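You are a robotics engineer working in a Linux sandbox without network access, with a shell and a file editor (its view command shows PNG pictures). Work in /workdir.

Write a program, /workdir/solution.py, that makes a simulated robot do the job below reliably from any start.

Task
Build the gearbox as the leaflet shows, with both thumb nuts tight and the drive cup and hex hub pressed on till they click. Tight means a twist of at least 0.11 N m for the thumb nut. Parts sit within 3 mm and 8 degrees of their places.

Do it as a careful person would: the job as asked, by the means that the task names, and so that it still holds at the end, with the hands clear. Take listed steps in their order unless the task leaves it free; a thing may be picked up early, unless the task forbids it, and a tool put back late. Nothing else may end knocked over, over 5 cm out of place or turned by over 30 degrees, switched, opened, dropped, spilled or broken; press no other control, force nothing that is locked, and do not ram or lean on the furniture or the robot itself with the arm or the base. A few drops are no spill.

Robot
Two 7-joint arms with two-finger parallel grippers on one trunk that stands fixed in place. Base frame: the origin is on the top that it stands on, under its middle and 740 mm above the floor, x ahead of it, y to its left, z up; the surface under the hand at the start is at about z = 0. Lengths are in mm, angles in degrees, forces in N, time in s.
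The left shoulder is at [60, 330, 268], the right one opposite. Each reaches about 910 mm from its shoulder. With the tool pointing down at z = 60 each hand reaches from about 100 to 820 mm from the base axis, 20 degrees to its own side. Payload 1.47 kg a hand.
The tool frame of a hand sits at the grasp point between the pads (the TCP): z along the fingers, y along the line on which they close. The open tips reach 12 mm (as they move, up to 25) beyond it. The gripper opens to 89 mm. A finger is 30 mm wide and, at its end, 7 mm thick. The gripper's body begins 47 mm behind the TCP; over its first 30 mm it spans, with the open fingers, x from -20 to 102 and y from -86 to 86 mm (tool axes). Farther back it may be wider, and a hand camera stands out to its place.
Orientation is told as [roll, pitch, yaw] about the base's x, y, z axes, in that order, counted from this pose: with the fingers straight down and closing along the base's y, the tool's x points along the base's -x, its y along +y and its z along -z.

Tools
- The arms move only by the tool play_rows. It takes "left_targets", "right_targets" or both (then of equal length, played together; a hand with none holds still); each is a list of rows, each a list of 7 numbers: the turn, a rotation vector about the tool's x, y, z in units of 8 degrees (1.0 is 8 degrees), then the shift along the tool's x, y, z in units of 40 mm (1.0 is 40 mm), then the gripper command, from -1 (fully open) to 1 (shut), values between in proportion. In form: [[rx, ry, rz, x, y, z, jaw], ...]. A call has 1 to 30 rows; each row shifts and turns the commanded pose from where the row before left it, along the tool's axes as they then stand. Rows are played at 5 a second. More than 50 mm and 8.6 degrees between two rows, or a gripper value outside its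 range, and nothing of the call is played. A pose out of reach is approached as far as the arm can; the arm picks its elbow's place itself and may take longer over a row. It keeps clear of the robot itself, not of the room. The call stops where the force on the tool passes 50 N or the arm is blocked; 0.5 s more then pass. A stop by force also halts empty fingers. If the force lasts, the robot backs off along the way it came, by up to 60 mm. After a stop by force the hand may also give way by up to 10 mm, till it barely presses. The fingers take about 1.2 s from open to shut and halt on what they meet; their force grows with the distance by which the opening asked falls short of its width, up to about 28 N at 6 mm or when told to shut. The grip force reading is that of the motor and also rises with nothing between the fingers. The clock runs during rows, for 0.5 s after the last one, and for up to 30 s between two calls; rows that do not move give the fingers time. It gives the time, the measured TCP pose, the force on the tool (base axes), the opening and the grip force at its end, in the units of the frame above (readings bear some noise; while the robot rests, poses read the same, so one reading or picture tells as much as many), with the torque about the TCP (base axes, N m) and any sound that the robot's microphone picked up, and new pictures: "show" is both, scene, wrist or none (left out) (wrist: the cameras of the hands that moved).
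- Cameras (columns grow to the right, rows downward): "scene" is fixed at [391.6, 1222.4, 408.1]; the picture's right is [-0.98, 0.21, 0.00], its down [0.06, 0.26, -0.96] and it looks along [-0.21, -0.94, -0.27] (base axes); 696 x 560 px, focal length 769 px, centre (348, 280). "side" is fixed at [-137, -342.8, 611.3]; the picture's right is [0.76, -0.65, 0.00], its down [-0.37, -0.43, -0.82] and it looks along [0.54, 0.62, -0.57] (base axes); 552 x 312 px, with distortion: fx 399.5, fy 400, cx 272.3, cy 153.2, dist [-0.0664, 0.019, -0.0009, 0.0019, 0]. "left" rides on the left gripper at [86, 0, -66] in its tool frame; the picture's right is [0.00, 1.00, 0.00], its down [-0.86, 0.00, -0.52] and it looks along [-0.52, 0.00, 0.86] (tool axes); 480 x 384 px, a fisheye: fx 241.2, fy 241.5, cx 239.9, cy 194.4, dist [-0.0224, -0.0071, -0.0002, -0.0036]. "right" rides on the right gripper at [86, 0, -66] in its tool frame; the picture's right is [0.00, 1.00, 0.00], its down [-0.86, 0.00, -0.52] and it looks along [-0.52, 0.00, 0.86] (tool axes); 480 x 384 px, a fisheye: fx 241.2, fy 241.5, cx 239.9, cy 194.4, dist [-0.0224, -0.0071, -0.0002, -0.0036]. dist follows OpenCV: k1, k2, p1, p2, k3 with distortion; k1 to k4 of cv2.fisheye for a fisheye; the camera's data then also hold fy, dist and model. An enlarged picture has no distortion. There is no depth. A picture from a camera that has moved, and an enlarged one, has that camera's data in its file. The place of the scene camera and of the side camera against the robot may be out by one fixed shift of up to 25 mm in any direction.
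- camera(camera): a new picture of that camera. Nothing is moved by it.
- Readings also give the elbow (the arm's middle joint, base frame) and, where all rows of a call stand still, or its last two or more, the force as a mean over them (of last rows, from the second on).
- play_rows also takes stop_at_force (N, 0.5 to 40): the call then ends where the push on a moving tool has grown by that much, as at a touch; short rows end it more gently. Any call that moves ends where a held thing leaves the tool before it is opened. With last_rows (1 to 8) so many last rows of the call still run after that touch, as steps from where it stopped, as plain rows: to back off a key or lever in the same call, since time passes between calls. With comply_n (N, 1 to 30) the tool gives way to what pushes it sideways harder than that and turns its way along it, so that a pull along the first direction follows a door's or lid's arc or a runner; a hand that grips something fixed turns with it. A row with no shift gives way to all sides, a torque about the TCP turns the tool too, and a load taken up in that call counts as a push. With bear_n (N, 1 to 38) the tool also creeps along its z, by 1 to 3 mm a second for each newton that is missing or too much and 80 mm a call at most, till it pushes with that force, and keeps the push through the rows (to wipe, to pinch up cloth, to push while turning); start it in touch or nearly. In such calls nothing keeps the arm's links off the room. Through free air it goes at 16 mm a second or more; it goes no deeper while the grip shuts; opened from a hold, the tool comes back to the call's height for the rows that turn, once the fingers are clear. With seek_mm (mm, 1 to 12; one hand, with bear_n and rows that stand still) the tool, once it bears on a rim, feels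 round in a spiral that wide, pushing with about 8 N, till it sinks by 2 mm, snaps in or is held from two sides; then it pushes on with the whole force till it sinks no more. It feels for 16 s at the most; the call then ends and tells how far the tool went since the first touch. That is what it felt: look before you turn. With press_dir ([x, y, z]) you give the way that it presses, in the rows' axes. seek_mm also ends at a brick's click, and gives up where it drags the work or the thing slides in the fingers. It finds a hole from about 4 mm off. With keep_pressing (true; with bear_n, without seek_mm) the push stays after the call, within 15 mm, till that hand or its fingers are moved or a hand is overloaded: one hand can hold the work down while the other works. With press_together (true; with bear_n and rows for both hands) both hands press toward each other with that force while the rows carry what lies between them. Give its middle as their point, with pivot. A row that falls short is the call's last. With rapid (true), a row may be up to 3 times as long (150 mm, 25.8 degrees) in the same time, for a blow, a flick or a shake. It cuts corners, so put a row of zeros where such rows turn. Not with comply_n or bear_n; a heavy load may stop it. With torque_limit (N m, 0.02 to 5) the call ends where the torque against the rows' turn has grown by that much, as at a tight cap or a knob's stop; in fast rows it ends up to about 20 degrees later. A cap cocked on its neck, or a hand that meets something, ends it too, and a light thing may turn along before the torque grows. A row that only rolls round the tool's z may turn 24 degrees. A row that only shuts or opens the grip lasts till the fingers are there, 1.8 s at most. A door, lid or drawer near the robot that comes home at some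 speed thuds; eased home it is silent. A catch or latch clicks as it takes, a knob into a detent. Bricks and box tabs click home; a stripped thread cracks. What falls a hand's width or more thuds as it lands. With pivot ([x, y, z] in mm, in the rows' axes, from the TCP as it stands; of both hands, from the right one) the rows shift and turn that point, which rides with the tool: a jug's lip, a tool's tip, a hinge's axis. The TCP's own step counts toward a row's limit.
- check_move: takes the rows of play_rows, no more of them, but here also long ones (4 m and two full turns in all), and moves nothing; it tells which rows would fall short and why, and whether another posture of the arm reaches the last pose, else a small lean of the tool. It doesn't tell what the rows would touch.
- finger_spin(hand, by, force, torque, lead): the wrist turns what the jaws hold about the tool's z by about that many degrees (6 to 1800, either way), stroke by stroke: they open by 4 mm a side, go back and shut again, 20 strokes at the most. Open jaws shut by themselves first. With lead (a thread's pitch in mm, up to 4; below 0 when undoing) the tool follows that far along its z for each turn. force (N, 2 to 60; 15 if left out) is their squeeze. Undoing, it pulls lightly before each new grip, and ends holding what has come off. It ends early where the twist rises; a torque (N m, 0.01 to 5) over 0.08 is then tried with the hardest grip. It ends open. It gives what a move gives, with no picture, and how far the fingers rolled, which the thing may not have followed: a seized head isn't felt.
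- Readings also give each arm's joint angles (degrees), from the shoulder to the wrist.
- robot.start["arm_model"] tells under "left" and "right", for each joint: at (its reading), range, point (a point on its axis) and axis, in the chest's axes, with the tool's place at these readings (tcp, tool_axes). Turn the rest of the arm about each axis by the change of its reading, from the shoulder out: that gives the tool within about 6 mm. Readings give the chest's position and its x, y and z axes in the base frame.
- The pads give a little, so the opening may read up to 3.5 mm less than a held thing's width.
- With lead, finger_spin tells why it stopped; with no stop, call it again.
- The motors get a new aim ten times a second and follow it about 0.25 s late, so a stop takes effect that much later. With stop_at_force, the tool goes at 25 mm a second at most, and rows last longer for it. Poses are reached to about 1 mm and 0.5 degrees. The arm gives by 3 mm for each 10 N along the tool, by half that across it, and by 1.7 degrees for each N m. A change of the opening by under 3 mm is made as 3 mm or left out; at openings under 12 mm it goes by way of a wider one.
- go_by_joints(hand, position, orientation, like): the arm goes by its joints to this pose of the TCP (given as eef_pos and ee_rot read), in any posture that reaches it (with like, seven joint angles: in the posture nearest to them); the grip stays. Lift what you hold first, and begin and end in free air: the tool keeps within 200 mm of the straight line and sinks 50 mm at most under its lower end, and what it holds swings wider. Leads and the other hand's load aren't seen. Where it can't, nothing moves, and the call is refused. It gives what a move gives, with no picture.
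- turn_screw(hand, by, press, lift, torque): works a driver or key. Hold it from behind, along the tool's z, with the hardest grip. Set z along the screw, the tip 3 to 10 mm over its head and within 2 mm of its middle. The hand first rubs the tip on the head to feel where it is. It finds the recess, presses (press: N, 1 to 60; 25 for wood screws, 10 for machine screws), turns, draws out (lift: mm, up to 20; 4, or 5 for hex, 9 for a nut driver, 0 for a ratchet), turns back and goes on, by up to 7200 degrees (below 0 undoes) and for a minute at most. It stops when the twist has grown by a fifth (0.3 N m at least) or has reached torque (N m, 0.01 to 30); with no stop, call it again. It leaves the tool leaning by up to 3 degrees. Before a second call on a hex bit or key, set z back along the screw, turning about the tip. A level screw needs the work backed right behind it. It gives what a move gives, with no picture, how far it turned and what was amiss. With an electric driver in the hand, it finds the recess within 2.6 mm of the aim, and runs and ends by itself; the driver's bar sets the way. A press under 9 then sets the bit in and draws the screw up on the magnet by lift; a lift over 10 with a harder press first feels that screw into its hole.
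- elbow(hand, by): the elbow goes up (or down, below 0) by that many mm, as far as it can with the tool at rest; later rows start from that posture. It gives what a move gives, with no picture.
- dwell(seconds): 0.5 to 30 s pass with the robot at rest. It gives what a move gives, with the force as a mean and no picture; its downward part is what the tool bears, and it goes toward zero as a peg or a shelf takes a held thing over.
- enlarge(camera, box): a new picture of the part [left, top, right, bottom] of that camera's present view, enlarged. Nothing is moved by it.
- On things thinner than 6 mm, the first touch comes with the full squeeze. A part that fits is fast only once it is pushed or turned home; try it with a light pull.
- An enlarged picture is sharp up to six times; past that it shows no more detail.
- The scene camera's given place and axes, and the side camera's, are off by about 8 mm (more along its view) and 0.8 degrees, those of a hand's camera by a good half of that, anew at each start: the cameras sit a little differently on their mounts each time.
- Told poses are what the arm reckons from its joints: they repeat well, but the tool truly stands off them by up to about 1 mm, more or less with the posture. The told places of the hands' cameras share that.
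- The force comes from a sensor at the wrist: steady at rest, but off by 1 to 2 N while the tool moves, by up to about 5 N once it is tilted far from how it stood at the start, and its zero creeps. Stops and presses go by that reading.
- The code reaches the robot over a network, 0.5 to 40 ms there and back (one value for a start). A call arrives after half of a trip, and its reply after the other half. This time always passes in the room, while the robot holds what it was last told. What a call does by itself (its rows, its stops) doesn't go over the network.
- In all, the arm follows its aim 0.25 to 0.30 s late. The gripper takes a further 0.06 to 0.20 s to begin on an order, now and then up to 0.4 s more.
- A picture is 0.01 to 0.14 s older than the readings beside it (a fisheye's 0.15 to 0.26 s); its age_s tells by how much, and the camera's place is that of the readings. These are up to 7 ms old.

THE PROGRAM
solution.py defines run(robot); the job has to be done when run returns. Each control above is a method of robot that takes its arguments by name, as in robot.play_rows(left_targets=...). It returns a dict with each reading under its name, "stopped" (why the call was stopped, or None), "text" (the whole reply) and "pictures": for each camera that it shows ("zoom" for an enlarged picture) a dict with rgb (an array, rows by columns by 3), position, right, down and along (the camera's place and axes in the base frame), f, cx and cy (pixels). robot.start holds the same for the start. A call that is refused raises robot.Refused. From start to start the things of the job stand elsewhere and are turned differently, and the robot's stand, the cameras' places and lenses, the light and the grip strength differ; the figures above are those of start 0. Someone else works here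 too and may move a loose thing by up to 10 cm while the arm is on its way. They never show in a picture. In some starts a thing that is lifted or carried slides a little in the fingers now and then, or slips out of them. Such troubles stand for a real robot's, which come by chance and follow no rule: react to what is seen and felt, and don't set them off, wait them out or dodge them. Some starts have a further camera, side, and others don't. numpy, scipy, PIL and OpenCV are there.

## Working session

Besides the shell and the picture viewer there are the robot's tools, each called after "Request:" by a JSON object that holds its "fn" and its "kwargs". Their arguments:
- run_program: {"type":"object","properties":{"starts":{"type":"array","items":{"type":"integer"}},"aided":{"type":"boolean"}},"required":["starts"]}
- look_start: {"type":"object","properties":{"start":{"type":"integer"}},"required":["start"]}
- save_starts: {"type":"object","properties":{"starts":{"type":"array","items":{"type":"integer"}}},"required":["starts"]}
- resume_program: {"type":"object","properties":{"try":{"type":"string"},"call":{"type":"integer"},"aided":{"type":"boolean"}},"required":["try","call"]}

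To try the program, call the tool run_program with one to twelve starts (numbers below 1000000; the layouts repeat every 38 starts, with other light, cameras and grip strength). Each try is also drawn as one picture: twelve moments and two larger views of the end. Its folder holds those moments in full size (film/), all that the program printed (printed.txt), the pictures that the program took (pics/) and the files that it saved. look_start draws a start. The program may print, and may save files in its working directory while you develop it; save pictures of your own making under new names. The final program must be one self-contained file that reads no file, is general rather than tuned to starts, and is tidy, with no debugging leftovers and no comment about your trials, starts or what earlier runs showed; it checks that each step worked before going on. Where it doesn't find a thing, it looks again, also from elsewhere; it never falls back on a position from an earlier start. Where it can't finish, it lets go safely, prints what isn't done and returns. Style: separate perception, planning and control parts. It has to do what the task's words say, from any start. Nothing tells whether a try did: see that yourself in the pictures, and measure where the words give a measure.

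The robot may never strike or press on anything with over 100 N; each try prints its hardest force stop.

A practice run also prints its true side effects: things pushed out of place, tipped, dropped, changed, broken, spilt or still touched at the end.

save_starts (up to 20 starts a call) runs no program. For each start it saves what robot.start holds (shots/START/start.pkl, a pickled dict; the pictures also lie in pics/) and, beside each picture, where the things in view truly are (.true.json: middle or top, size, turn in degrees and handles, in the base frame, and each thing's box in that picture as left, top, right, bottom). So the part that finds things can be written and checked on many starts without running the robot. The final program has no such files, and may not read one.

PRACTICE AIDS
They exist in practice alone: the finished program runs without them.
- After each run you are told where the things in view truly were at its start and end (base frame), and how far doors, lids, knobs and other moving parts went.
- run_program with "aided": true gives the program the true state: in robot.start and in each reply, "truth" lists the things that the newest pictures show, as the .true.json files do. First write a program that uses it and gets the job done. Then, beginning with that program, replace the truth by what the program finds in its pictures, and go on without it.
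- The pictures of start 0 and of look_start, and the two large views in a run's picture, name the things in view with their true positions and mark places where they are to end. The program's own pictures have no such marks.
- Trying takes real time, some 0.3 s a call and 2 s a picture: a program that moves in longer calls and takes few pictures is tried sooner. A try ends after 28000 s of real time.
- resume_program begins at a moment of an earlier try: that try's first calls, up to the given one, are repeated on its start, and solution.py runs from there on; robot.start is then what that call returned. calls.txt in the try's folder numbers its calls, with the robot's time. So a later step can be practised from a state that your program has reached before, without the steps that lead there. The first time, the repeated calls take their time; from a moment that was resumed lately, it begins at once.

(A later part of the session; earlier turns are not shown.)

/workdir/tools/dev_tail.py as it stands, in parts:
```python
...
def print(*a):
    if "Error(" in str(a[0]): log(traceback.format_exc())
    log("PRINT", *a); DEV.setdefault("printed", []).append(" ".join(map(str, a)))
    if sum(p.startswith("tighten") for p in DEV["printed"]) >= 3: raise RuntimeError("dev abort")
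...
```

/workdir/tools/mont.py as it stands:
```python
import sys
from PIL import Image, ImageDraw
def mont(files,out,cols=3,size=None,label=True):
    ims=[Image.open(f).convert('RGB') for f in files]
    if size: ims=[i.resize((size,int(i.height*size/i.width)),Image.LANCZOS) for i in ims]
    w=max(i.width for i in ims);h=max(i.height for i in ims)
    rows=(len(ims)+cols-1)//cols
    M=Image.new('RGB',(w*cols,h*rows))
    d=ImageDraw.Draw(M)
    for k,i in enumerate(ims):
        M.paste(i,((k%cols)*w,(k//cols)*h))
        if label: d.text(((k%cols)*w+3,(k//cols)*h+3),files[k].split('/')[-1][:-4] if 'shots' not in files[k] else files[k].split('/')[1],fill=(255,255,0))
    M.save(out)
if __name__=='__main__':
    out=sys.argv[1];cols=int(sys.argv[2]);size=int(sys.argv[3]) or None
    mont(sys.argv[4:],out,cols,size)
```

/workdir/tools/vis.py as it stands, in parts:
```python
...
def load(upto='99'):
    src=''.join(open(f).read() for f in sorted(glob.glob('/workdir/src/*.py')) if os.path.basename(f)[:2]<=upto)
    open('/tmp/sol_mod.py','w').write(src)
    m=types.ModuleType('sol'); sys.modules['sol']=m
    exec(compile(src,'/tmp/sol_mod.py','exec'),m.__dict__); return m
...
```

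View /workdir/runs/053_start1143/film.png

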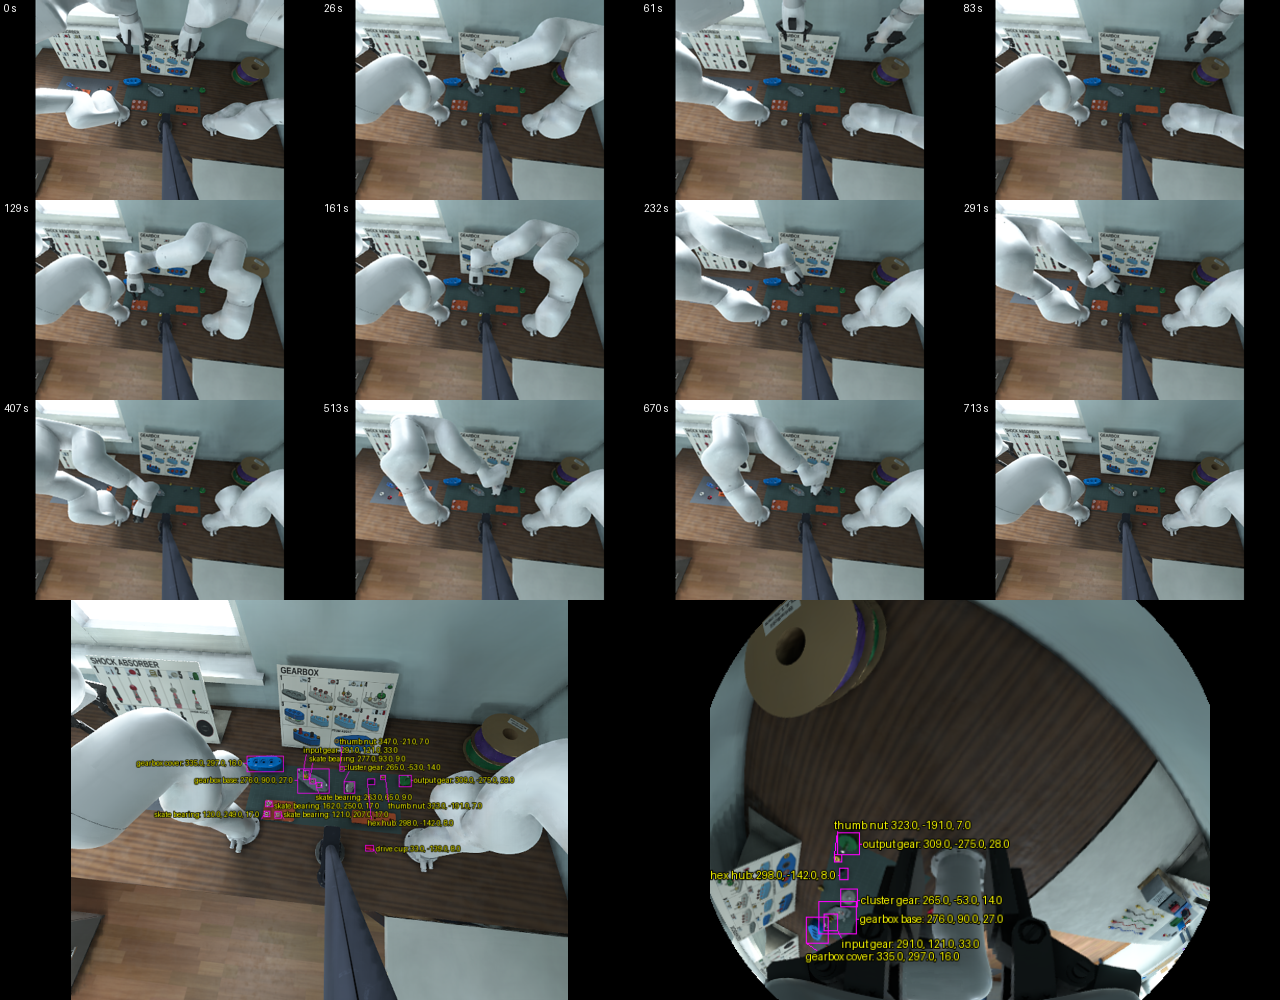

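View /workdir/runs/053_start1161/film.png

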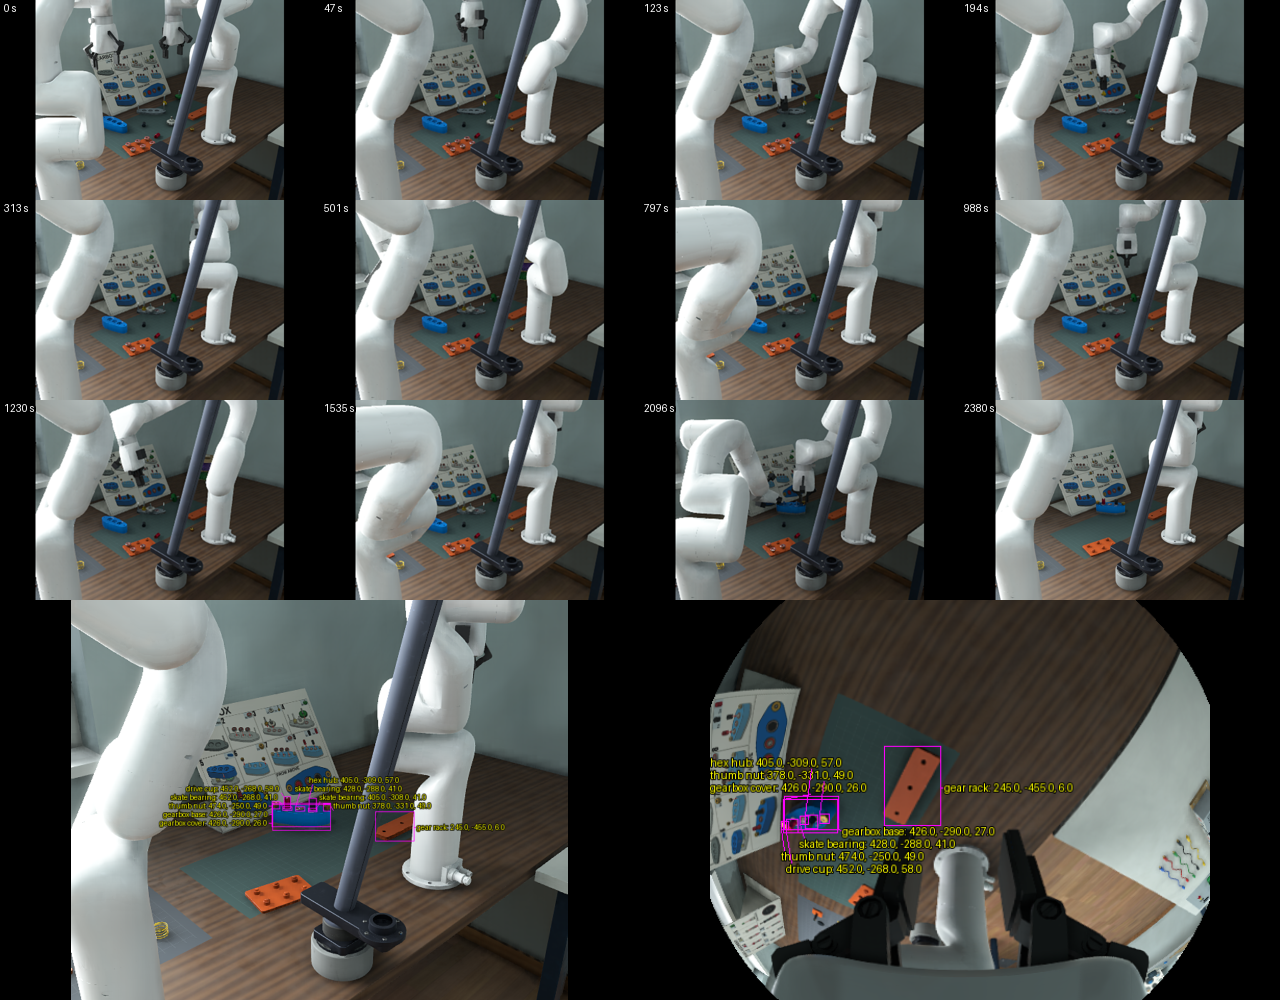

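```bash
cd /workdir; mkdir -p old/ctx15 && cp -r src solution.py old/ctx15/; awk '$1>150' runs/053_start1143/calls.txt | awk '{printf "%s:%s:%s ", $1,$2,substr($4,1,5)}' | fold -w 200; echo; ls runs/053_start1143/pics | tail -70 | tr '\n' ' '
```

```text
151:210.1:enlar 152:214.8:play_ 153:216.2:play_ 154:217.9:play_ 155:220.0:go_by 156:221.0:dwell 157:221.0:enlar 158:221.1:enlar 159:226.2:play_ 160:227.6:play_ 161:228.7:play_ 162:229.9:play_ 163:231.
6:play_ 164:232.8:go_by 165:233.8:dwell 166:233.8:enlar 167:233.9:enlar 168:234.6:enlar 169:244.0:play_ 170:245.4:play_ 171:246.5:play_ 172:247.6:play_ 173:248.3:play_ 174:249.7:play_ 175:250.8:play_ 
176:251.5:play_ 177:252.9:play_ 178:254.0:play_ 179:254.8:play_ 180:256.2:play_ 181:257.2:play_ 182:258.0:play_ 183:259.2:play_ 184:260.3:play_ 185:262.1:play_ 186:263.6:go_by 187:264.6:dwell 188:264.
7:enlar 189:264.7:enlar 190:265.4:enlar 191:275.8:play_ 192:277.1:play_ 193:278.2:play_ 194:279.4:play_ 195:280.1:play_ 196:281.4:play_ 197:282.5:play_ 198:283.3:play_ 199:284.6:play_ 200:285.7:play_ 
201:286.5:play_ 202:287.8:play_ 203:288.9:play_ 204:289.6:play_ 205:290.9:play_ 206:292.1:play_ 207:292.9:play_ 208:294.1:play_ 209:295.2:play_ 210:295.9:play_ 211:297.4:play_ 212:298.5:play_ 213:300.
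3:play_ 214:302.8:go_by 215:303.8:dwell 216:308.2:play_ 217:310.1:play_ 218:311.0:play_ 219:312.8:play_ 220:314.0:play_ 221:315.7:go_by 222:316.8:dwell 223:316.8:enlar 224:320.9:play_ 225:322.1:play_ 
226:323.9:play_ 227:325.1:go_by 228:326.1:dwell 229:326.1:enlar 230:326.2:enlar 231:330.5:play_ 232:332.1:play_ 233:333.1:play_ 234:334.8:play_ 235:334.8:enlar 236:335.4:enlar 237:337.4:play_ 238:340.
7:go_by 239:341.7:dwell 240:341.8:enlar 241:346.1:play_ 242:347.5:play_ 243:349.2:play_ 244:351.8:go_by 245:352.8:dwell 246:352.8:enlar 247:352.9:enlar 248:356.9:play_ 249:358.8:play_ 250:359.9:play_ 
251:361.7:play_ 252:361.7:enlar 253:362.2:enlar 254:365.3:play_ 255:366.9:go_by 256:367.9:dwell 257:368.0:enlar 258:373.3:play_ 259:374.4:play_ 260:375.6:play_ 261:377.3:play_ 262:382.2:play_ 263:384.
8:go_by 264:387.2:go_by 265:388.7:go_by 266:389.7:dwell 267:389.7:enlar 268:390.0:camer 269:390.1:enlar 270:398.8:go_by 271:399.8:dwell 272:399.8:enlar 273:407.3:play_ 274:408.9:play_ 275:410.6:play_ 
276:412.3:go_by 277:413.4:dwell 278:415.1:go_by 279:416.8:go_by 280:417.8:dwell 281:417.8:camer 282:417.9:enlar 283:423.5:play_ 284:424.9:go_by 285:425.9:dwell 286:425.9:enlar 287:431.9:play_ 288:433.
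7:play_ 289:435.5:play_ 290:437.8:go_by 291:438.8:dwell 292:442.3:play_ 293:443.8:play_ 294:444.9:play_ 295:446.7:play_ 296:452.1:play_ 297:452.9:play_ 298:453.9:dwell 299:453.9:enlar 300:460.1:play_ 
301:462.2:play_ 302:464.0:play_ 303:465.5:play_ 304:466.5:dwell 305:470.1:play_ 306:471.4:play_ 307:472.5:play_ 308:474.3:play_ 309:479.7:play_ 310:479.7:enlar 311:485.9:play_ 312:487.8:play_ 313:489.
6:play_ 314:491.0:play_ 315:492.1:dwell 316:495.6:play_ 317:497.2:play_ 318:498.2:play_ 319:499.9:play_ 320:505.2:play_ 321:505.3:enlar 322:511.4:play_ 323:513.3:play_ 324:515.0:play_ 325:516.5:play_ 
326:517.6:dwell 327:521.1:play_ 328:522.6:play_ 329:523.8:play_ 330:525.5:play_ 331:531.2:play_ 332:531.2:enlar 333:537.4:play_ 334:539.3:play_ 335:541.0:play_ 336:543.3:go_by 337:544.3:dwell 338:547.
9:play_ 339:549.5:play_ 340:550.5:play_ 341:552.3:play_ 342:557.7:play_ 343:557.7:enlar 344:564.0:play_ 345:565.9:play_ 346:567.6:play_ 347:569.2:play_ 348:570.2:dwell 349:573.7:play_ 350:575.4:play_ 
351:576.5:play_ 352:578.3:play_ 353:583.7:play_ 354:583.7:enlar 355:590.1:play_ 356:592.0:play_ 357:593.7:play_ 358:595.3:play_ 359:596.3:dwell 360:599.9:play_ 361:601.4:play_ 362:602.6:play_ 363:604.
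3:play_ 364:609.9:play_ 365:609.9:enlar 366:616.2:play_ 367:617.9:play_ 368:619.7:play_ 369:621.2:play_ 370:622.2:dwell 371:625.8:play_ 372:627.2:play_ 373:628.3:play_ 374:630.1:play_ 375:635.5:play_ 
376:635.5:enlar 377:641.8:play_ 378:643.7:play_ 379:645.5:play_ 380:647.1:play_ 381:648.1:dwell 382:651.7:play_ 383:653.3:play_ 384:654.2:play_ 385:656.0:play_ 386:661.7:play_ 387:661.7:enlar 388:668.
0:play_ 389:669.8:play_ 390:671.6:play_ 391:673.6:go_by 392:674.6:dwell 393:678.1:play_ 394:679.8:play_ 395:681.0:play_ 396:682.7:play_ 397:688.0:play_ 398:688.0:enlar 399:694.2:play_ 400:695.6:play_ 
401:697.4:play_ 402:699.4:go_by 403:700.4:dwell 404:703.9:play_ 405:705.7:play_ 406:706.9:play_ 407:708.6:play_ 408:710.5:go_by 409:712.2:go_by 410:713.2:dwell 
187_zoom.json 187_zoom.png 196_zoom.json 196_zoom.png 197_zoom.json 197_zoom.png 198_zoom.json 198_zoom.png 220_zoom.json 220_zoom.png 221_zoom.json 221_zoom.png 222_zoom.json 222_zoom.png 258_zoom.json 258_zoom.png 265_zoom.json 265_zoom.png 266_zoom.json 266_zoom.png 271_zoom.json 271_zoom.png 272_zoom.json 272_zoom.png 276_zoom.json 276_zoom.png 283_zoom.json 283_zoom.png 284_zoom.json 284_zoom.png 289_zoom.json 289_zoom.png 290_zoom.json 290_zoom.png 295_zoom.json 295_zoom.png 306_zoom.json 306_zoom.png 307_left.json 307_left.png 308_zoom.json 308_zoom.png 311_zoom.json 311_zoom.png 321_left.json 321_left.png 322_zoom.json 322_zoom.png 326_zoom.json 326_zoom.png 340_zoom.json 340_zoom.png 352_zoom.json 352_zoom.png 364_zoom.json 364_zoom.png 376_zoom.json 376_zoom.png 388_zoom.json 388_zoom.png 400_zoom.json 400_zoom.png 412_zoom.json 412_zoom.png 424_zoom.json 424_zoom.png 435_zoom.json 435_zoom.png 447_zoom.json 447_zoom.png 
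```

```bash
cd /workdir && cat src/40_plan.py
```

```text
# ======================================================================================
# Planning: holds, postures and routes
# ======================================================================================

LIFT = 75.0
MOST_TILT = 61.0
DROPS = (0.0, 5.0, 11.0)
CORNERS = (0, -12, 12)
NUT_GRIP_HEIGHT, NUT_OPENING = 55.0, 22.0
NO_POSES = np.empty((0, 4, 4))
SPINS = np.array([turn("z", angle) for angle in range(0, 360, 15)])


@dataclass(frozen=True, eq=False)
class Hold:
    """How a part lies in the hand: the tool's pose in the part's frame, and the width gripped."""
    tool: np.ndarray
    width: float
    cost: float = 0.0


@dataclass(eq=False)
class Posture:
    tool: np.ndarray
    joints: np.ndarray


@dataclass(eq=False)
class Stop:
    """Where a hand works on a part, with the posture above from which it comes, at the last straight down."""
    hand: str
    at: Posture
    above: Posture
    opening: float
    cost: float
    straight: float

    @property
    def way_in(self):
        return self.above.tool, shift(z=min(self.straight, LIFT / 2)) @ self.at.tool, self.at.tool

    @property
    def way_out(self):
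        """The shifts by which the hand leaves again."""
        return [tool @ inverse(self.at.tool) for tool in self.way_in[1::-1]]


@dataclass(eq=False)
class Transfer:
    thing: Thing
    hold: Hold
    take: Stop
    cost: float


@dataclass(eq=False)
class Tightening:
    """One hand holds the gearbox; the other rolls through an arc, starting at its stop."""
    holder: Stop
    width: float
    spinner: Stop
    arc: float
    cost: float


def other_hand(hand):
    return HANDS[hand == HANDS[0]]


def upright_tool(shoulder, bearing, radius, height):
    """The tool pointing down at this bearing and radius from a shoulder, with its camera outward."""
    return shift(*shoulder[:2], height) @ turn("z", bearing) @ shift(radius) @ leaning(180)


def pad_pose(width, tilt, corner, yaw=0.0):
    """The tool's pose when a point near the end of its pads lies at the origin."""
    return leaning(yaw, tilt) @ shift(-corner, 0, 4 - tip_reach(width))


@cache
def holds_of(kind):
    """The ways to grip a part firmly, without a finger or the hand's body running into it."""
    holds = []
    tilts = range(-165, 181, 15) if kind.round else range(-60, 61, 15)
    for section, tilt, corner in itertools.product(kind.sections, tilts, CORNERS):
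        axis = upright_line((section.x, 0), section.foot, section.top, 0.25)[:, :3]
        for (rank, height), yaw in itertools.product(enumerate(section.heights), section.yaws):
            tool = shift(section.x, 0, height) @ pad_pose(section.width, tilt, corner, yaw)
            x, _, z = apply(inverse(tool), axis).T
            within = tip_reach(section.width) - z
            touch = 0.25 * np.sum((np.abs(x) <= PAD_HALF_WIDTH) & (within >= 0) & (within <= PAD_LENGTH))
            if touch >= 3.5:
                on_edge = corner != 0 and abs(wrap(tilt, 180)) < 30
                holds.append(Hold(tool, section.width, section.cost + 0.25 * rank + on_edge + 2 / touch))
    if kind in (CUP, HUB, NUT, BEARING):
        length = kind.shape.hull[:, 2].max()
        holds += [Hold(shift(z=length / 2) @ turn("y", 90) @ pad_pose(length, tilt, corner, yaw), length, 1.5)
                  for tilt, corner, yaw in itertools.product(range(-60, 31, 15), CORNERS, (90, 270))]
    return [hold for hold in holds if hold_room(kind, hold) > -0.7]


def hold_room(kind, hold):
    """The least gap between a part and the hand that holds it, however a round part is spun."""
    balls = hand_balls(hold.width).at(SPINS[:4 if kind.round else 1] @ hold.tool)
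    return (kind.plain.gap(balls.centres) - balls.radii).min()


def turns_of(kind, where, step=12):
    """The poses that a part at this pose cannot be told from, as far as gripping it goes.

    Of a part that lies or leans, they are so many spins apart; by default the fingers close on the level.
    """
    if not kind.round:
        return where[None]
    axis = where[:3, 2]
    if abs(axis[2]) > 0.98:
        level = np.diag([1.0, np.sign(axis[2]), np.sign(axis[2])])
        return pose(where[:3, 3], turn_onto(level[2], axis) @ level) @ SPINS
    across = unit(np.cross(UP, axis))
    return pose(where[:3, 3], np.column_stack([np.cross(across, axis), across, axis])) @ SPINS[::step]


def slid(way, length):
    """Shifts at close steps along a straight way."""
    return np.array([pose(each * way) for each in np.linspace(0, length, int(length / 3) + 2)])


def lifted(tools, lift, straight):
    """The tools raised by lift. Above the height straight they also draw back from where they point."""
    moved = tools.copy()
    moved[:, :3, 3] += lift * UP - 1.1 * max(lift - straight, 0) * unit(tools[:, :3, 2] * (1, 1, 0))
    return moved


def leans_of(tools):
    return np.degrees(np.arccos(np.clip(-tools[:, 2, 2], -1, 1)))


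def lean_cost(leans):
    return (leans / 45) ** 2 + np.clip((leans - 5) / 25, 0, 0.4)


def ranked_holds(kind, starts, goals):
    """The holds with which the tool stays upright enough at both ends, each with its least cost."""
    ranked = []
    for hold in holds_of(kind):
        leans = np.array([leans_of(poses @ hold.tool).min(initial=180) for poses in (starts, goals)])
        if leans.max() <= MOST_TILT:
            ranked.append((hold.cost + lean_cost(leans).sum(), hold))
    return sorted(ranked, key=lambda entry: entry[0])


def leeway(balls, obstacles, most=12):
    """For each placing of the balls: how many margins they keep from the top and each obstacle."""
    gaps = [balls.centres[..., 2]]
    for obstacle in obstacles:
        gaps.append(obstacle.gap(balls.centres, balls.radii + most * balls.margins))
    return np.array([((gap - balls.radii) / balls.margins).min(axis=-1) for gap in gaps])


def crowding(leeways):
    """The cost of coming this near to things; infinite where a margin is not kept."""
    return np.where(leeways.min(axis=0) >= 1, np.sum(1 / np.clip(leeways, 1, 12) - 1 / 12, axis=0), np.inf)


def effort(joints, goal):
    return float(np.abs((goal - joints) * (1, 1, 1, 1, 0.6, 0.6, 0.4)).max()) / 150


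def cheapest(options):
    return min(options, key=lambda option: option.cost, default=None)


class Planner:
    """Finds postures and routes that keep the arms clear of the bench's things and of each other."""

    def __init__(self, arms, bench):
        self.arms, self.bench = arms, bench
        self.hands = list(HANDS)
        self.forgive()

    # ---- the room ----

    def fixtures(self):
        """What does not move, with the room round each arm's stand that the robot itself keeps out of."""
        stands = [each for arm in self.arms.values() for each in (arm.kinematics.stand, arm.kinematics.guard)]
        return self.bench.furniture() + self.bench.unknown() + stands

    def obstacles(self, hand, *without):
        """What is in this hand's way once the other is parked."""
        other = other_hand(hand)
        parked = self.parking(other)
        return (self.fixtures() + self.bench.loose(*without)
                + [self.arms[other].kinematics.body(parked.joints, parked.tool, OPEN)])

    def arm_leeway(self, hand, joints, balls, obstacles):
        """The leeway of the forearm, and that of the hand's balls from their own upper arm."""
        kinematics = self.arms[hand].kinematics
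        upper, fore = kinematics.links(joints)
        apart = np.linalg.norm(balls.centres[:, :, None] - upper.centres[:, None], axis=3)
        own = (apart - LINK_RADIUS - balls.radii[:, None]).min(axis=(1, 2)) / 5
        barred = [np.linalg.norm(fore.centres[:, 0] - wrist, axis=1) / 25 for wrist in self.barred[hand]]
        return np.vstack([leeway(fore, [each for each in obstacles if each is not kinematics.stand]), own, *barred])

    def postures(self, hand, tools, balls, obstacles, seeds=None):
        """The joint angles for these tool poses, and their costs."""
        kinematics = self.arms[hand].kinematics
        joints, solved = kinematics.solve(tools, seeds)
        placed = balls.at(tools)
        cost = (crowding(leeway(placed, obstacles)) + crowding(self.arm_leeway(hand, joints, placed, obstacles))
                + 8 / (np.abs(kinematics.slack(joints)) + 10) + np.maximum(20 - np.abs(joints[:, 5]), 0) / 10
                + np.minimum(np.abs(joints[:, 2]) / 5, 2)
                + np.maximum(np.abs(joints[:, 0]) - 65, 0) / 10)
        offs = np.abs(tools[:, None] - np.reshape(self.shunned[hand], (-1, 4, 4))) / (0.4, 0.4, 0.4, 25)
        near, same = ((offs.max(axis=(2, 3)) < share).sum(axis=1) for share in (1, 0.35))
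        return joints, np.where(solved & (same < 2), cost + 3 * near, np.inf)

    def shun(self, hand, tool, refused=None):
        """Makes later plans avoid a pose, and keep the wrist from where these refused joints would have it."""
        if refused is None:
            self.shunned[hand].append(tool)
        else:
            self.barred[hand].append(self.arms[hand].kinematics.links(refused)[1].centres[0, 0])

    def forgive(self):
        self.shunned, self.barred = ({hand: [] for hand in HANDS} for _ in range(2))

    def parking(self, hand):
        """A posture high up and to the arm's own side, where it is out of the other's way."""
        shoulder = self.arms[hand].kinematics.shoulder
        tools = np.array([upright_tool(shoulder, bearing * np.sign(shoulder[1]), 330, 350)
                          for bearing in (60, 40, 20, 0, -15)])
        joints, cost = self.postures(hand, tools, hand_balls(OPEN), self.fixtures())
        best = np.argmax(np.r_[np.isfinite(cost[:-1]), True])
        return Posture(tools[best], joints[best])

    # ---- looking ----

    def overview(self, hand):
        """A posture from which the camera sees the bench in front of its arm, up to the leaflets."""
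        kinematics = self.arms[hand].kinematics
        side = np.sign(kinematics.shoulder[1])
        kit = self.bench.heart(self.bench.base)[1] * side if self.bench.base else 290
        tool = shift(400, side * np.clip(kit, 60, 290), 370) @ leaning(180)
        return Posture(tool, kinematics.solve(tool[None])[0][0])

    def base_distance(self, hand):
        return distance(self.bench.base.pose[:2, 3], self.arms[hand].kinematics.shoulder[:2])

    def search_targets(self, near):
        """Points at which to look for a missing part, each with the distance to look from."""
        low, high = self.bench.span or (-300, 300)
        ys = np.linspace(low + 40, high - 40, int(max(high - low, 0) / 260) + 2)
        grid = [np.array([x, y, 0.0]) for x in (140, 400) for y in ys]
        if near is None:
            return [(point, reach) for reach in (400, 330, 440) for point in grid]
        grid.sort(key=lambda point: distance(point, near))
        return ([(near * (1, 1, 0), reach) for reach in (290, 230, 400)]
                + [(point, reach) for reach in (400, 330) for point in grid])

    def lookout(self, hands, target, reach, earlier=()):
        """A hand and a posture from which its camera sees the target, unlike the earlier eyes."""
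        options = []
        for hand in hands:
            arm, obstacles = self.arms[hand], self.obstacles(hand)
            yaws, leans = np.array(list(itertools.product(range(0, 360, 20), (0, -20, 18)))).T
            back = pose(-apply(arm.mount, (0, 0, reach)))
            tools = np.array([pose(target) @ leaning(yaw, lean) @ back for yaw, lean in zip(yaws, leans)])
            joints, costs = self.postures(hand, tools, arm.balls(), obstacles)
            screens = self.bench.furniture() + [each.kinematics.stand for each in self.arms.values()] + obstacles[-1:]
            for k in np.flatnonzero(np.isfinite(costs)):
                eye = (tools[k] @ arm.mount)[:3, 3]
                novelty = min([angle_between(eye - target, other - target) for other in earlier] + [50])
                cost = costs[k] + abs(leans[k]) / 30 + effort(arm.joints, joints[k]) - novelty / 10
                if not in_the_way(screens, eye, target[None])[0]:
                    options.append((cost, hand, Posture(tools[k], joints[k])))
        for _, hand, posture in sorted(options, key=lambda option: option[0])[:6]:
            if self.route(hand, posture, self.obstacles(hand)):
                return hand, posture
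        return None, None

    def vantage(self, stop, aside=0.0):
        """A posture near the one above a stop, from which the camera sees the place past the load."""
        above = stop.above.tool
        back = pose(above[:3, 2] * (1, 1, 0) * LIFT / above[2, 2] * (above[2, 0] < -0.3))
        tools = np.array([back @ above @ shift(0, side) for side in (aside, -aside)])
        joints, cost = self.postures(stop.hand, tools, self.arms[stop.hand].balls(), self.obstacles(stop.hand),
                                     [stop.above.joints] * 2)
        best = cost.argmin()
        return Posture(tools[best], joints[best]) if np.isfinite(cost[best]) else stop.above

    # ---- taking and leaving parts ----

    def stops(self, hand, tools, width, opening, obstacles, straight=LIFT):
        """Those of these tool poses that the hand can come down to, from this height straight down."""
        balls = hand_balls(opening, width)
        tools = tools[leans_of(tools) <= MOST_TILT + 3]
        for lift in (0, min(straight, 7), 12, 20, 32, 50):
            if len(tools):
                tools = tools[leeway(balls.at(lifted(tools, lift, straight)), obstacles).min(axis=0) >= 1]
        if not len(tools):
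            return []
        raised = lifted(tools, LIFT, straight)
        joints, cost = self.postures(hand, tools, balls, obstacles)
        above, cost_above = self.postures(hand, raised, balls, obstacles, joints)
        cost += 0.3 * cost_above + lean_cost(leans_of(tools)) + 2 * np.maximum(-tools[:, 2, 0] - 0.5, 0)
        smooth = (np.abs(above - joints) < (70, 40, 70, 40, 40, 40, 40)).all(axis=1)
        return [Stop(hand, Posture(tools[k], joints[k]), Posture(raised[k], above[k]), opening, cost[k], straight)
                for k in np.flatnonzero(np.isfinite(cost) & smooth)]

    def takes(self, hand, thing, hold):
        """The stops at which the hand gets this hold, with nothing else between its fingers."""
        tools, obstacles = turns_of(thing.kind, thing.pose, 1) @ hold.tool, self.obstacles(hand)
        tools = tools[leeway(hand_balls(hold.width).at(tools), self.bench.loose(thing)).min(axis=0) >= 0.5]
        for straight, (rank, play) in itertools.product(self.straights(thing), enumerate((12, 7))):
            if stops := self.stops(hand, tools, hold.width, hold.width + play, obstacles, straight):
                return [replace(stop, cost=stop.cost + 0.5 * rank) for stop in stops]
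        return []

    def straights(self, thing):
        """How far to go straight up from a thing. Beside an arm's stand, just enough to lift it off its rack."""
        heart = self.bench.heart(thing)
        if min(arm.kinematics.guard.gap(heart[None], np.inf)[0] for arm in self.arms.values()) > 70:
< truncated lines 324-367 >
... rooms = leeway(body.at(slid(way, length)), around, 40)[1:].min(axis=0)
            if rooms.min() > min(rooms[0], 2) - 2 and rooms[-1] > rooms[0] + 4:
                slides.append((length / 8 - min(rooms[-1], 35), way, length))
        for (_, way, length), hand in itertools.product(sorted(slides, key=lambda slide: slide[0]), self.hands):
            for stop in sorted(self.behind(hand, thing, way), key=lambda stop: stop.cost):
                tools = slid(way, length + 6) @ stop.at.tool
                tools = np.vstack([tools, slid(UP, LIFT)[::4] @ pose(-6 * way) @ tools[-1]])
                _, costs = self.postures(hand, tools, hand_balls(0), self.obstacles(hand, thing),
                                         [stop.at.joints] * len(tools))
                if np.isfinite(costs).all():
                    return stop, pose((length + 6) * way)
        return None, None

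    def behind(self, hand, thing, way):
        """The stops from which shut fingers can push a thing this way."""
        kind, tools = self.bench.model(thing.kind), []
        low = np.r_[self.bench.heart(thing)[:2], apply(thing.pose, kind.flesh)[:, 2].min() + 8]
        for yaw, tilt, side in itertools.product(range(0, 360, 90), range(-60, 61, 30), (0, -7, 7)):
            centred = pose(low + side * np.cross(UP, way)) @ pad_pose(0, tilt, 12 * np.sign(tilt), heading(way) + yaw)
            backed = slid(-way, kind.shape.size + 45) @ centred
            clear = leeway(hand_balls(0).at(backed), [Obstacle(kind.plain, thing.pose, 3.0)])[1] >= 1
            tools += list(backed[clear][:1])
        return [stop for straight in (LIFT, 0.0)
                for stop in self.stops(hand, np.array(tools).reshape(-1, 4, 4), 0, 0, self.obstacles(hand), straight)]

    def way_down(self, hand, load, goals):
        """Where to set a load down on its way to these poses."""
        stages = self.stages(load.model, goals)
        if load.kind is BASE:
            stages = itertools.chain([goals], stages)
        if stop := next(filter(None, (self.nearest(self.leaves(hand, load.hold, rests)) for rests in stages)), None):
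            return stop
        raise Failed(f"there is no room to set the {load.kind.name} down")

    def stages(self, kind, goals, thing=None):
        """Sets of poses in which to set a part down on its way to the goals; the better sets come first."""
        tilts = sorted(tilt for tilt in kind.rests if not thing or tilt < tilt_of(thing.pose) + 30)
        rests = [self.rests(kind, tilt, thing) for tilt in tilts]
        for poses in itertools.chain((self.handy(kind, each, goals, thing) for each in rests), rests):
            yield from (shift(z=drop) @ poses for drop in DROPS if len(poses))

    def handy(self, kind, rests, goals, thing):
        """Those of these resting poses from which one grip brings a part to one of the goals."""
        poses = []
        for (_, hold), hand in itertools.product(ranked_holds(kind, rests, goals), self.hands):
            if len(poses) < 12 and self.leaves(hand, hold, goals, thing):
                stops = self.stops(hand, rests @ hold.tool, hold.width, hold.width + 12, self.obstacles(hand, thing))
                poses += [turns_of(kind, stop.at.tool @ inverse(hold.tool))
                          for stop in sorted(stops, key=lambda stop: stop.cost)[:6]]
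        return np.vstack(poses + [NO_POSES])

    def pressing(self, seat, foot, opening):
        """The stop at which the fingertips stand on the part in this seat, once its foot is at this height."""
        base = self.bench.base
        top = base.pose @ seat.pose(foot + seat.kind.shape.hull[:, 2].max())
        tools = pose(top[:3, 3]) @ SPINS @ leaning(0) @ shift(z=-tip_reach(opening))
        rest = [Obstacle(self.bench.stack(without=seat), base.pose)]
        stop = self.nearest([stop for hand in HANDS
                             for stop in self.stops(hand, tools, opening, opening, self.obstacles(hand, base) + rest)])
        if not stop:
            raise Failed(f"neither hand can press on the {seat.name}")
        return stop

    def seat_goals(self, seat):
        return turns_of(seat.kind, self.bench.base.pose @ seat.pose(seat.release))

    def can_fit(self, seat, base):
        """Whether a hand has room to put a part in this seat while the base has this pose."""
        goals = turns_of(seat.kind, base @ seat.pose(seat.release))
        return any(self.leaves(hand, hold, goals, self.bench.base, *self.bench.all(seat.kind))
                   for _, hold in ranked_holds(seat.kind, goals, goals) for hand in HANDS)

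    def free_spots(self, without=None):
        """Points of the bench that both hands reach, and how much room there is round each."""
        spots = np.array([(x, y, 0.0) for x in range(160, 480, 20) for y in range(-300, 301, 20)])
        away = cdist([arm.kinematics.shoulder[:2] for arm in self.arms.values()], spots[:, :2])
        spots = spots[(away.min(axis=0) > 250) & (away.max(axis=0) < 660)]
        around = self.fixtures() + self.bench.loose(without)
        return spots, np.min([each.gap(spots + 5 * UP, np.inf) for each in around], axis=0)

    def rests(self, kind, tilt, without=None):
        """Poses at a few roomy spots in which a part can be set down at this tilt."""
        spots, room = self.free_spots(without)
        worth = np.minimum(room, kind.shape.size + 70) - np.abs(spots[:, 1]) / 10
        worth[room < kind.shape.size + 8] = -np.inf
        goals = []
        for _ in range(3):
            spot = spots[worth.argmax()]
            if np.isfinite(worth.max()):
                yaws = range(0, 360, 30) if tilt % 180 or not kind.round else (0,)
                goals += [turns_of(kind, kind.resting(tilt, yaw, spot)) for yaw in yaws]
            worth[np.linalg.norm(spots - spot, axis=1) < 70] = -np.inf
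        return np.vstack(goals + [NO_POSES])

    # ---- the thumb nuts ----

    def tightening(self, seat, base, built):
        """How to hold the gearbox at this pose by its other end, and turn the nut of this seat."""
        far = next(other for other in NUTS if other is not seat)
        height, width = (NUT_SEATED + 9, 17.3) if far in built else (NUT_SEATED + 6, 4.9)
        grips = np.array([base @ far.pose(height) @ spin @ pad_pose(width, tilt, -12)
                          for spin in SPINS for tilt in (-60, -50, -35)])
        shut = Stack([(BASE.shape, np.zeros(3), True)]
                     + [(other.kind.plain, other.pose()[:3, 3], True) for other in GEARS + [LID]])
        room = self.fixtures() + self.bench.loose(self.bench.base)
        options = []
        for spinner in HANDS:
            circle = self.circle(spinner, pose((base @ seat.pose(NUT_GRIP_HEIGHT))[:3, 3]), room)
            if circle:
                upper_arm = Obstacle(self.arms[spinner].kinematics.upper_arm(circle[0].at.joints))
                around = self.obstacles(other_hand(spinner), self.bench.base) + [Obstacle(shut, base), upper_arm]
                holders = self.stops(other_hand(spinner), grips, width, width + 14, around)
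                for holder in sorted(holders, key=lambda stop: stop.cost)[:24]:
                    options += self.free_arc(circle, holder, width)
        for option in sorted(options, key=lambda option: option.cost)[:12]:
            hand, around = option.spinner.hand, room + [Obstacle(shut, base), self.body_at(option.holder)]
            if self.route(hand, option.spinner.above, around, self.parking(hand)):
                return option
        return None

    def body_at(self, stop):
        return self.arms[stop.hand].kinematics.body(stop.at.joints, stop.at.tool, stop.opening)

    def circle(self, hand, centre, obstacles):
        """The stops round a nut, in the order of tightening, over the range of the last joint."""
        tools = np.array([centre @ pad_pose(NUT_OPENING, 0, 0, yaw) for yaw in range(0, 360, 12)])
        stops = self.stops(hand, tools, NUT_OPENING, NUT_OPENING, obstacles)
        return sorted((stop for stop in stops if abs(stop.at.joints[6]) < 160),
                      key=lambda stop: stop.at.joints[6] * self.arms[hand].kinematics.sense)

    def free_arc(self, circle, holder, width):
        """The longest run of stops in the circle that keeps clear of the holding arm, if any will do."""
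        hand, other = circle[0].hand, [self.body_at(holder)]
        free = np.ones(len(circle), bool)
        for postures in zip(*((stop.at, stop.above) for stop in circle)):
            balls = hand_balls(NUT_OPENING).at(np.array([posture.tool for posture in postures]))
            joints = np.array([posture.joints for posture in postures])
            free &= np.vstack([leeway(balls, other), self.arm_leeway(hand, joints, balls, other)]).min(axis=0) >= 1
        wrists = np.array([stop.at.joints[6] for stop in circle])[free]
        runs = np.split(np.flatnonzero(free), np.flatnonzero(np.abs(np.diff(wrists)) > 13) + 1)
        run = max(runs, key=len)
        run = run[max(0, len(run) - 23) // 2:][:23]
        if len(run) < 10:
            return []
        first = circle[run[0]]
        return [Tightening(holder, width, first, 12.0 * (len(run) - 1), holder.cost + first.cost + 60 / len(run))]

    # ---- the base's place ----

    def suits(self, base, spare=0.0):
        """Whether the rest of the work can be done with the base at this pose, even if it stands off by spare."""
        offs = polygon(4, spare) if spare else [(0, 0)]
        seats = [seat for seat in SEATS if seat not in self.bench.built]
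        return (all(self.can_fit(seat, shift(*off) @ base) for off in offs for seat in seats)
                and all(self.tightening(seat, base, NUTS[:k]) for k, seat in enumerate(NUTS)))

    def better_places(self):
        """A few free poses for the base that suit the rest of the work."""
        spots, _ = self.free_spots()
        poses = np.array([pose(spot) @ spin for spot in spots for spin in SPINS[:12:2]])
        inner = Balls(np.array([(x, 0, 5.0) for x, _ in LOBES]), np.array(LOBES)[:, 1], None).at(poses)
        room = np.min([(each.gap(inner.centres, 90) - inner.radii).min(axis=1)
                       for each in self.fixtures() + self.bench.loose(self.bench.base)], axis=0)
        worth = np.minimum(room, 35) - np.abs(poses[:, 1, 3]) / 8 - np.abs(poses[:, 0, 3] - 300) / 10
        roomy = (poses[k] for k in np.argsort(-worth)[:120] if room[k] > 12)
        places = list(itertools.islice((place for place in roomy if self.suits(place, 5)), 3))
        if not places:
            raise Failed("there is no free place for the base that both hands reach")
        return np.array(places + [place @ SPINS[12] for place in places])

    # ---- routes ----

    def route(self, hand, goal, obstacles=None, start=None):
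        """Postures through which the arm can swing to the goal with what it holds, if there are any.

        From a given start, only the plain routes are tried.
        """
        arm, plain = self.arms[hand], start is not None
        start = start or Posture(arm.tool, arm.joints)
        obstacles = obstacles or self.fixtures() + self.bench.loose() + [self.arms[other_hand(hand)].body()]
        ends = self.route_leeway(hand, np.array([start.joints, goal.joints]), obstacles).min(axis=1)
        ends = np.where(ends > 1, 0.7 * ends, 1.3 * np.minimum(ends, 0) - 1)

        @cache
        def room(a, b):
            least = self.route_leeway(hand, between(a.joints, b.joints), obstacles).min(axis=1)
            return least[least < ends].min(initial=np.inf)

        first, last = self.raised(hand, start), self.raised(hand, goal)
        middles = self.waypoints(hand, start.joints, goal.joints)
        routes = ([[]] + [[via] for via in first + last] + [list(vias) for vias in zip(first, last)]
                  + [[via] for via in middles] + [[a, via, b] for a, b in zip(first, last) for via in middles])
        detours = ([a, via, b] for via in self.detours(hand, start.joints, goal.joints, obstacles)
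                   for a, b in ((start, goal), (first[0], last[0])))
        for wanted, tried in ((3, routes[:10]), (1, routes[:10] if plain else itertools.chain(routes, detours))):
            for vias in tried:
                if all(room(a, b) >= wanted for a, b in itertools.pairwise([start, *vias, goal])):
                    return [via for via in vias if via is not start and via is not goal] + [goal]
        return None

    def route_leeway(self, hand, joints, obstacles):
        arm = self.arms[hand]
        balls = arm.balls().at(arm.kinematics.forward(joints)[0])
        balls = Balls(balls.centres, balls.radii, np.maximum(balls.margins, 3))
        return np.vstack([leeway(balls, obstacles), self.arm_leeway(hand, joints, balls, obstacles)])

    def raised(self, hand, posture):
        """Postures higher up than this one, the higher ones also nearer to the middle of the reach."""
        kinematics = self.arms[hand].kinematics
        outward = (posture.tool[:3, 3] - kinematics.shoulder) * (1, 1, 0)
        back = unit(outward) * np.clip(400 - np.linalg.norm(outward), -80, 80)
        tools = np.array([pose(share * back + lift * UP) @ posture.tool
                          for share, lift in ((0, 50), (0.5, 110), (1, 200))])
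        joints, solved = kinematics.solve(tools, [posture.joints] * len(tools))
        return [Posture(tools[k], joints[k]) if solved[k] else posture for k in range(len(tools))]

    def waypoints(self, hand, start, goal):
        """Upright postures over the bench through which to go round things."""
        kinematics = self.arms[hand].kinematics
        tools = np.array([upright_tool(kinematics.shoulder, bearing, radius, height)
                          for radius, height in ((400, 200), (330, 330))
                          for bearing in ((start[0] + goal[0]) / 2 * kinematics.sense, 0)])
        upright, _ = kinematics.solve(tools)
        joints = np.vstack([np.c_[upright[:, :6], np.full(len(upright), roll)] for roll in (goal[6], start[6], 0)])
        return [Posture(*each) for each in zip(kinematics.forward(joints)[0], joints)]

    def detours(self, hand, start, goal, obstacles):
        """Roomy postures scattered round the way from one posture to another."""
        kinematics, random = self.arms[hand].kinematics, np.random.default_rng(0)
        joints = start + random.random((400, 1)) * (goal - start)
        joints += random.normal(size=(400, 7)) * (25, 15, 5, 15, 5, 15, 60)
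        joints = joints[kinematics.slack(joints) > 0]
        joints = joints[self.route_leeway(hand, joints, obstacles).min(axis=0) > 3][:50]
        yield from (Posture(*each) for each in zip(kinematics.forward(joints)[0], joints))


def between(start, goal):
    """Joint angles at close steps from one posture to another."""
    steps = np.abs((goal - start) / (1.5, 1.5, 1.5, 1.5, 3, 3, 6)).max()
    return np.linspace(start, goal, int(steps) + 2)
```

```bash
cd /workdir && d=runs/053_start1143/pics; python tools/mont.py v/a.png 5 280 $d/306_zoom.png $d/308_zoom.png $d/311_zoom.png $d/321_left.png $d/322_zoom.png $d/326_zoom.png $d/340_zoom.png $d/352_zoom.png $d/364_zoom.png $d/376_zoom.png $d/388_zoom.png $d/400_zoom.png $d/412_zoom.png $d/435_zoom.png $d/447_zoom.png; for n in 326 340 352 364 376 447; do python -c "
import json;j=json.load(open('$d/${n}_zoom.json'));print($n,{k:(v if not isinstance(v,list) else [round(x,2) for x in v]) for k,v in j.items()})"; done; sed -n 318,370p src/40_plan.py
```

```text
326 {'position': [181.4, 3.0, 185.2], 'right': [-0.84, 0.54, 0.0], 'down': [0.48, 0.74, 0.47], 'along': [0.25, 0.4, -0.88], 'f': 784.9, 'cx': 221.6, 'cy': 318.7, 'age_s': 0.21}
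340 {'position': [260.0, -136.0, 192.3], 'right': [-1.0, 0.01, 0.0], 'down': [0.01, 0.91, 0.41], 'along': [0.0, 0.41, -0.91], 'f': 836.9, 'cx': 220.9, 'cy': 244.8, 'age_s': 0.219}
352 {'position': [260.3, -137.2, 193.8], 'right': [-1.0, -0.0, 0.01], 'down': [0.0, 0.91, 0.41], 'along': [-0.01, 0.41, -0.91], 'f': 838.6, 'cx': 224.4, 'cy': 244.2, 'age_s': 0.204}
364 {'position': [259.9, -134.5, 192.6], 'right': [-1.0, -0.0, -0.0], 'down': [-0.0, 0.91, 0.41], 'along': [-0.0, 0.41, -0.91], 'f': 837.7, 'cx': 221.8, 'cy': 247.8, 'age_s': 0.222}
376 {'position': [260.4, -136.0, 191.7], 'right': [-1.0, 0.0, 0.0], 'down': [0.0, 0.91, 0.41], 'along': [-0.0, 0.41, -0.91], 'f': 833.6, 'cx': 220.8, 'cy': 246.6, 'age_s': 0.214}
447 {'position': [222.9, -125.7, 192.7], 'right': [-0.86, 0.5, 0.0], 'down': [0.46, 0.79, 0.41], 'along': [0.2, 0.35, -0.91], 'f': 836.1, 'cx': 218.6, 'cy': 243.1, 'age_s': 0.22}
        return []

    def straights(self, thing):
        """How far to go straight up from a thing. Beside an arm's stand, just enough to lift it off its rack."""
        heart = self.bench.heart(thing)
        if min(arm.kinematics.guard.gap(heart[None], np.inf)[0] for arm in self.arms.values()) > 70:
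            return [LIFT]
        return [LIFT, max([0.0] + [RACK_DEPTHS[rack.kind] for rack in self.bench.near(thing, RACK_DEPTHS)])]

    def leaves(self, hand, hold, goals, *without):
        return self.stops(hand, goals @ hold.tool, hold.width, max(hold.width + 7, 16), self.obstacles(hand, *without))

    def nearest(self, stops):
        """The best of these stops, counting the way there."""
        return min(stops, default=None,
                   key=lambda stop: stop.cost + effort(self.arms[stop.hand].joints, stop.above.joints))

    def transfer(self, thing, goals, hands):
        """The best way to take a thing such that the same hand can leave it at one of these poses."""
        options, enough = [], np.inf
        for least, hold in ranked_holds(self.bench.model(thing.kind), turns_of(thing.kind, thing.pose), goals):
            if least > enough:
                break
            for hand in hands:
                takes = self.takes(hand, thing, hold)
                leaves = self.leaves(hand, hold, goals, thing) if takes else []
                for take in takes if leaves else ():
                    onward = min(leave.cost + effort(take.above.joints, leave.above.joints) for leave in leaves)
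                    cost = hold.cost + take.cost + effort(self.arms[hand].joints, take.above.joints) + onward
                    options.append(Transfer(thing, hold, take, cost))
                    enough = min(enough, max(least + 0.3, cost - 3.0))
        return cheapest(options)

    def way_to(self, goals, things, hands):
        """How to take one of these things toward these poses, in one go or by way of a rest, if at all."""
        base = self.bench.base.pose[:3, 3]
        things = sorted(things, key=lambda thing: distance(thing.pose[:3, 3], base))
        transfers = itertools.chain(
            (self.transfer(thing, goals, hands) for thing in things),
            (self.transfer(thing, rests, hands) for thing in things
             for rests in self.stages(self.bench.model(thing.kind), goals, thing)))
        return next(filter(None, transfers), None)

    def shove(self, thing):
        """A stop beside a thing, and the push from there that slides it into the open, if there is one."""
        kind, around = self.bench.model(thing.kind), self.fixtures() + self.bench.loose(thing)
        body = Balls(apply(thing.pose, kind.flesh[::len(kind.flesh) // 300 + 1]), 0.0, 1.0)
        slides = []
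        for way, length in itertools.product(np.c_[polygon(18, 1.0), np.zeros(18)], (30, 55, 85)):
            rooms = leeway(body.at(slid(way, length)), around, 40)[1:].min(axis=0)
            if rooms.min() > min(rooms[0], 2) - 2 and rooms[-1] > rooms[0] + 4:
                slides.append((length / 8 - min(rooms[-1], 35), way, length))
        for (_, way, length), hand in itertools.product(sorted(slides, key=lambda slide: slide[0]), self.hands):
```

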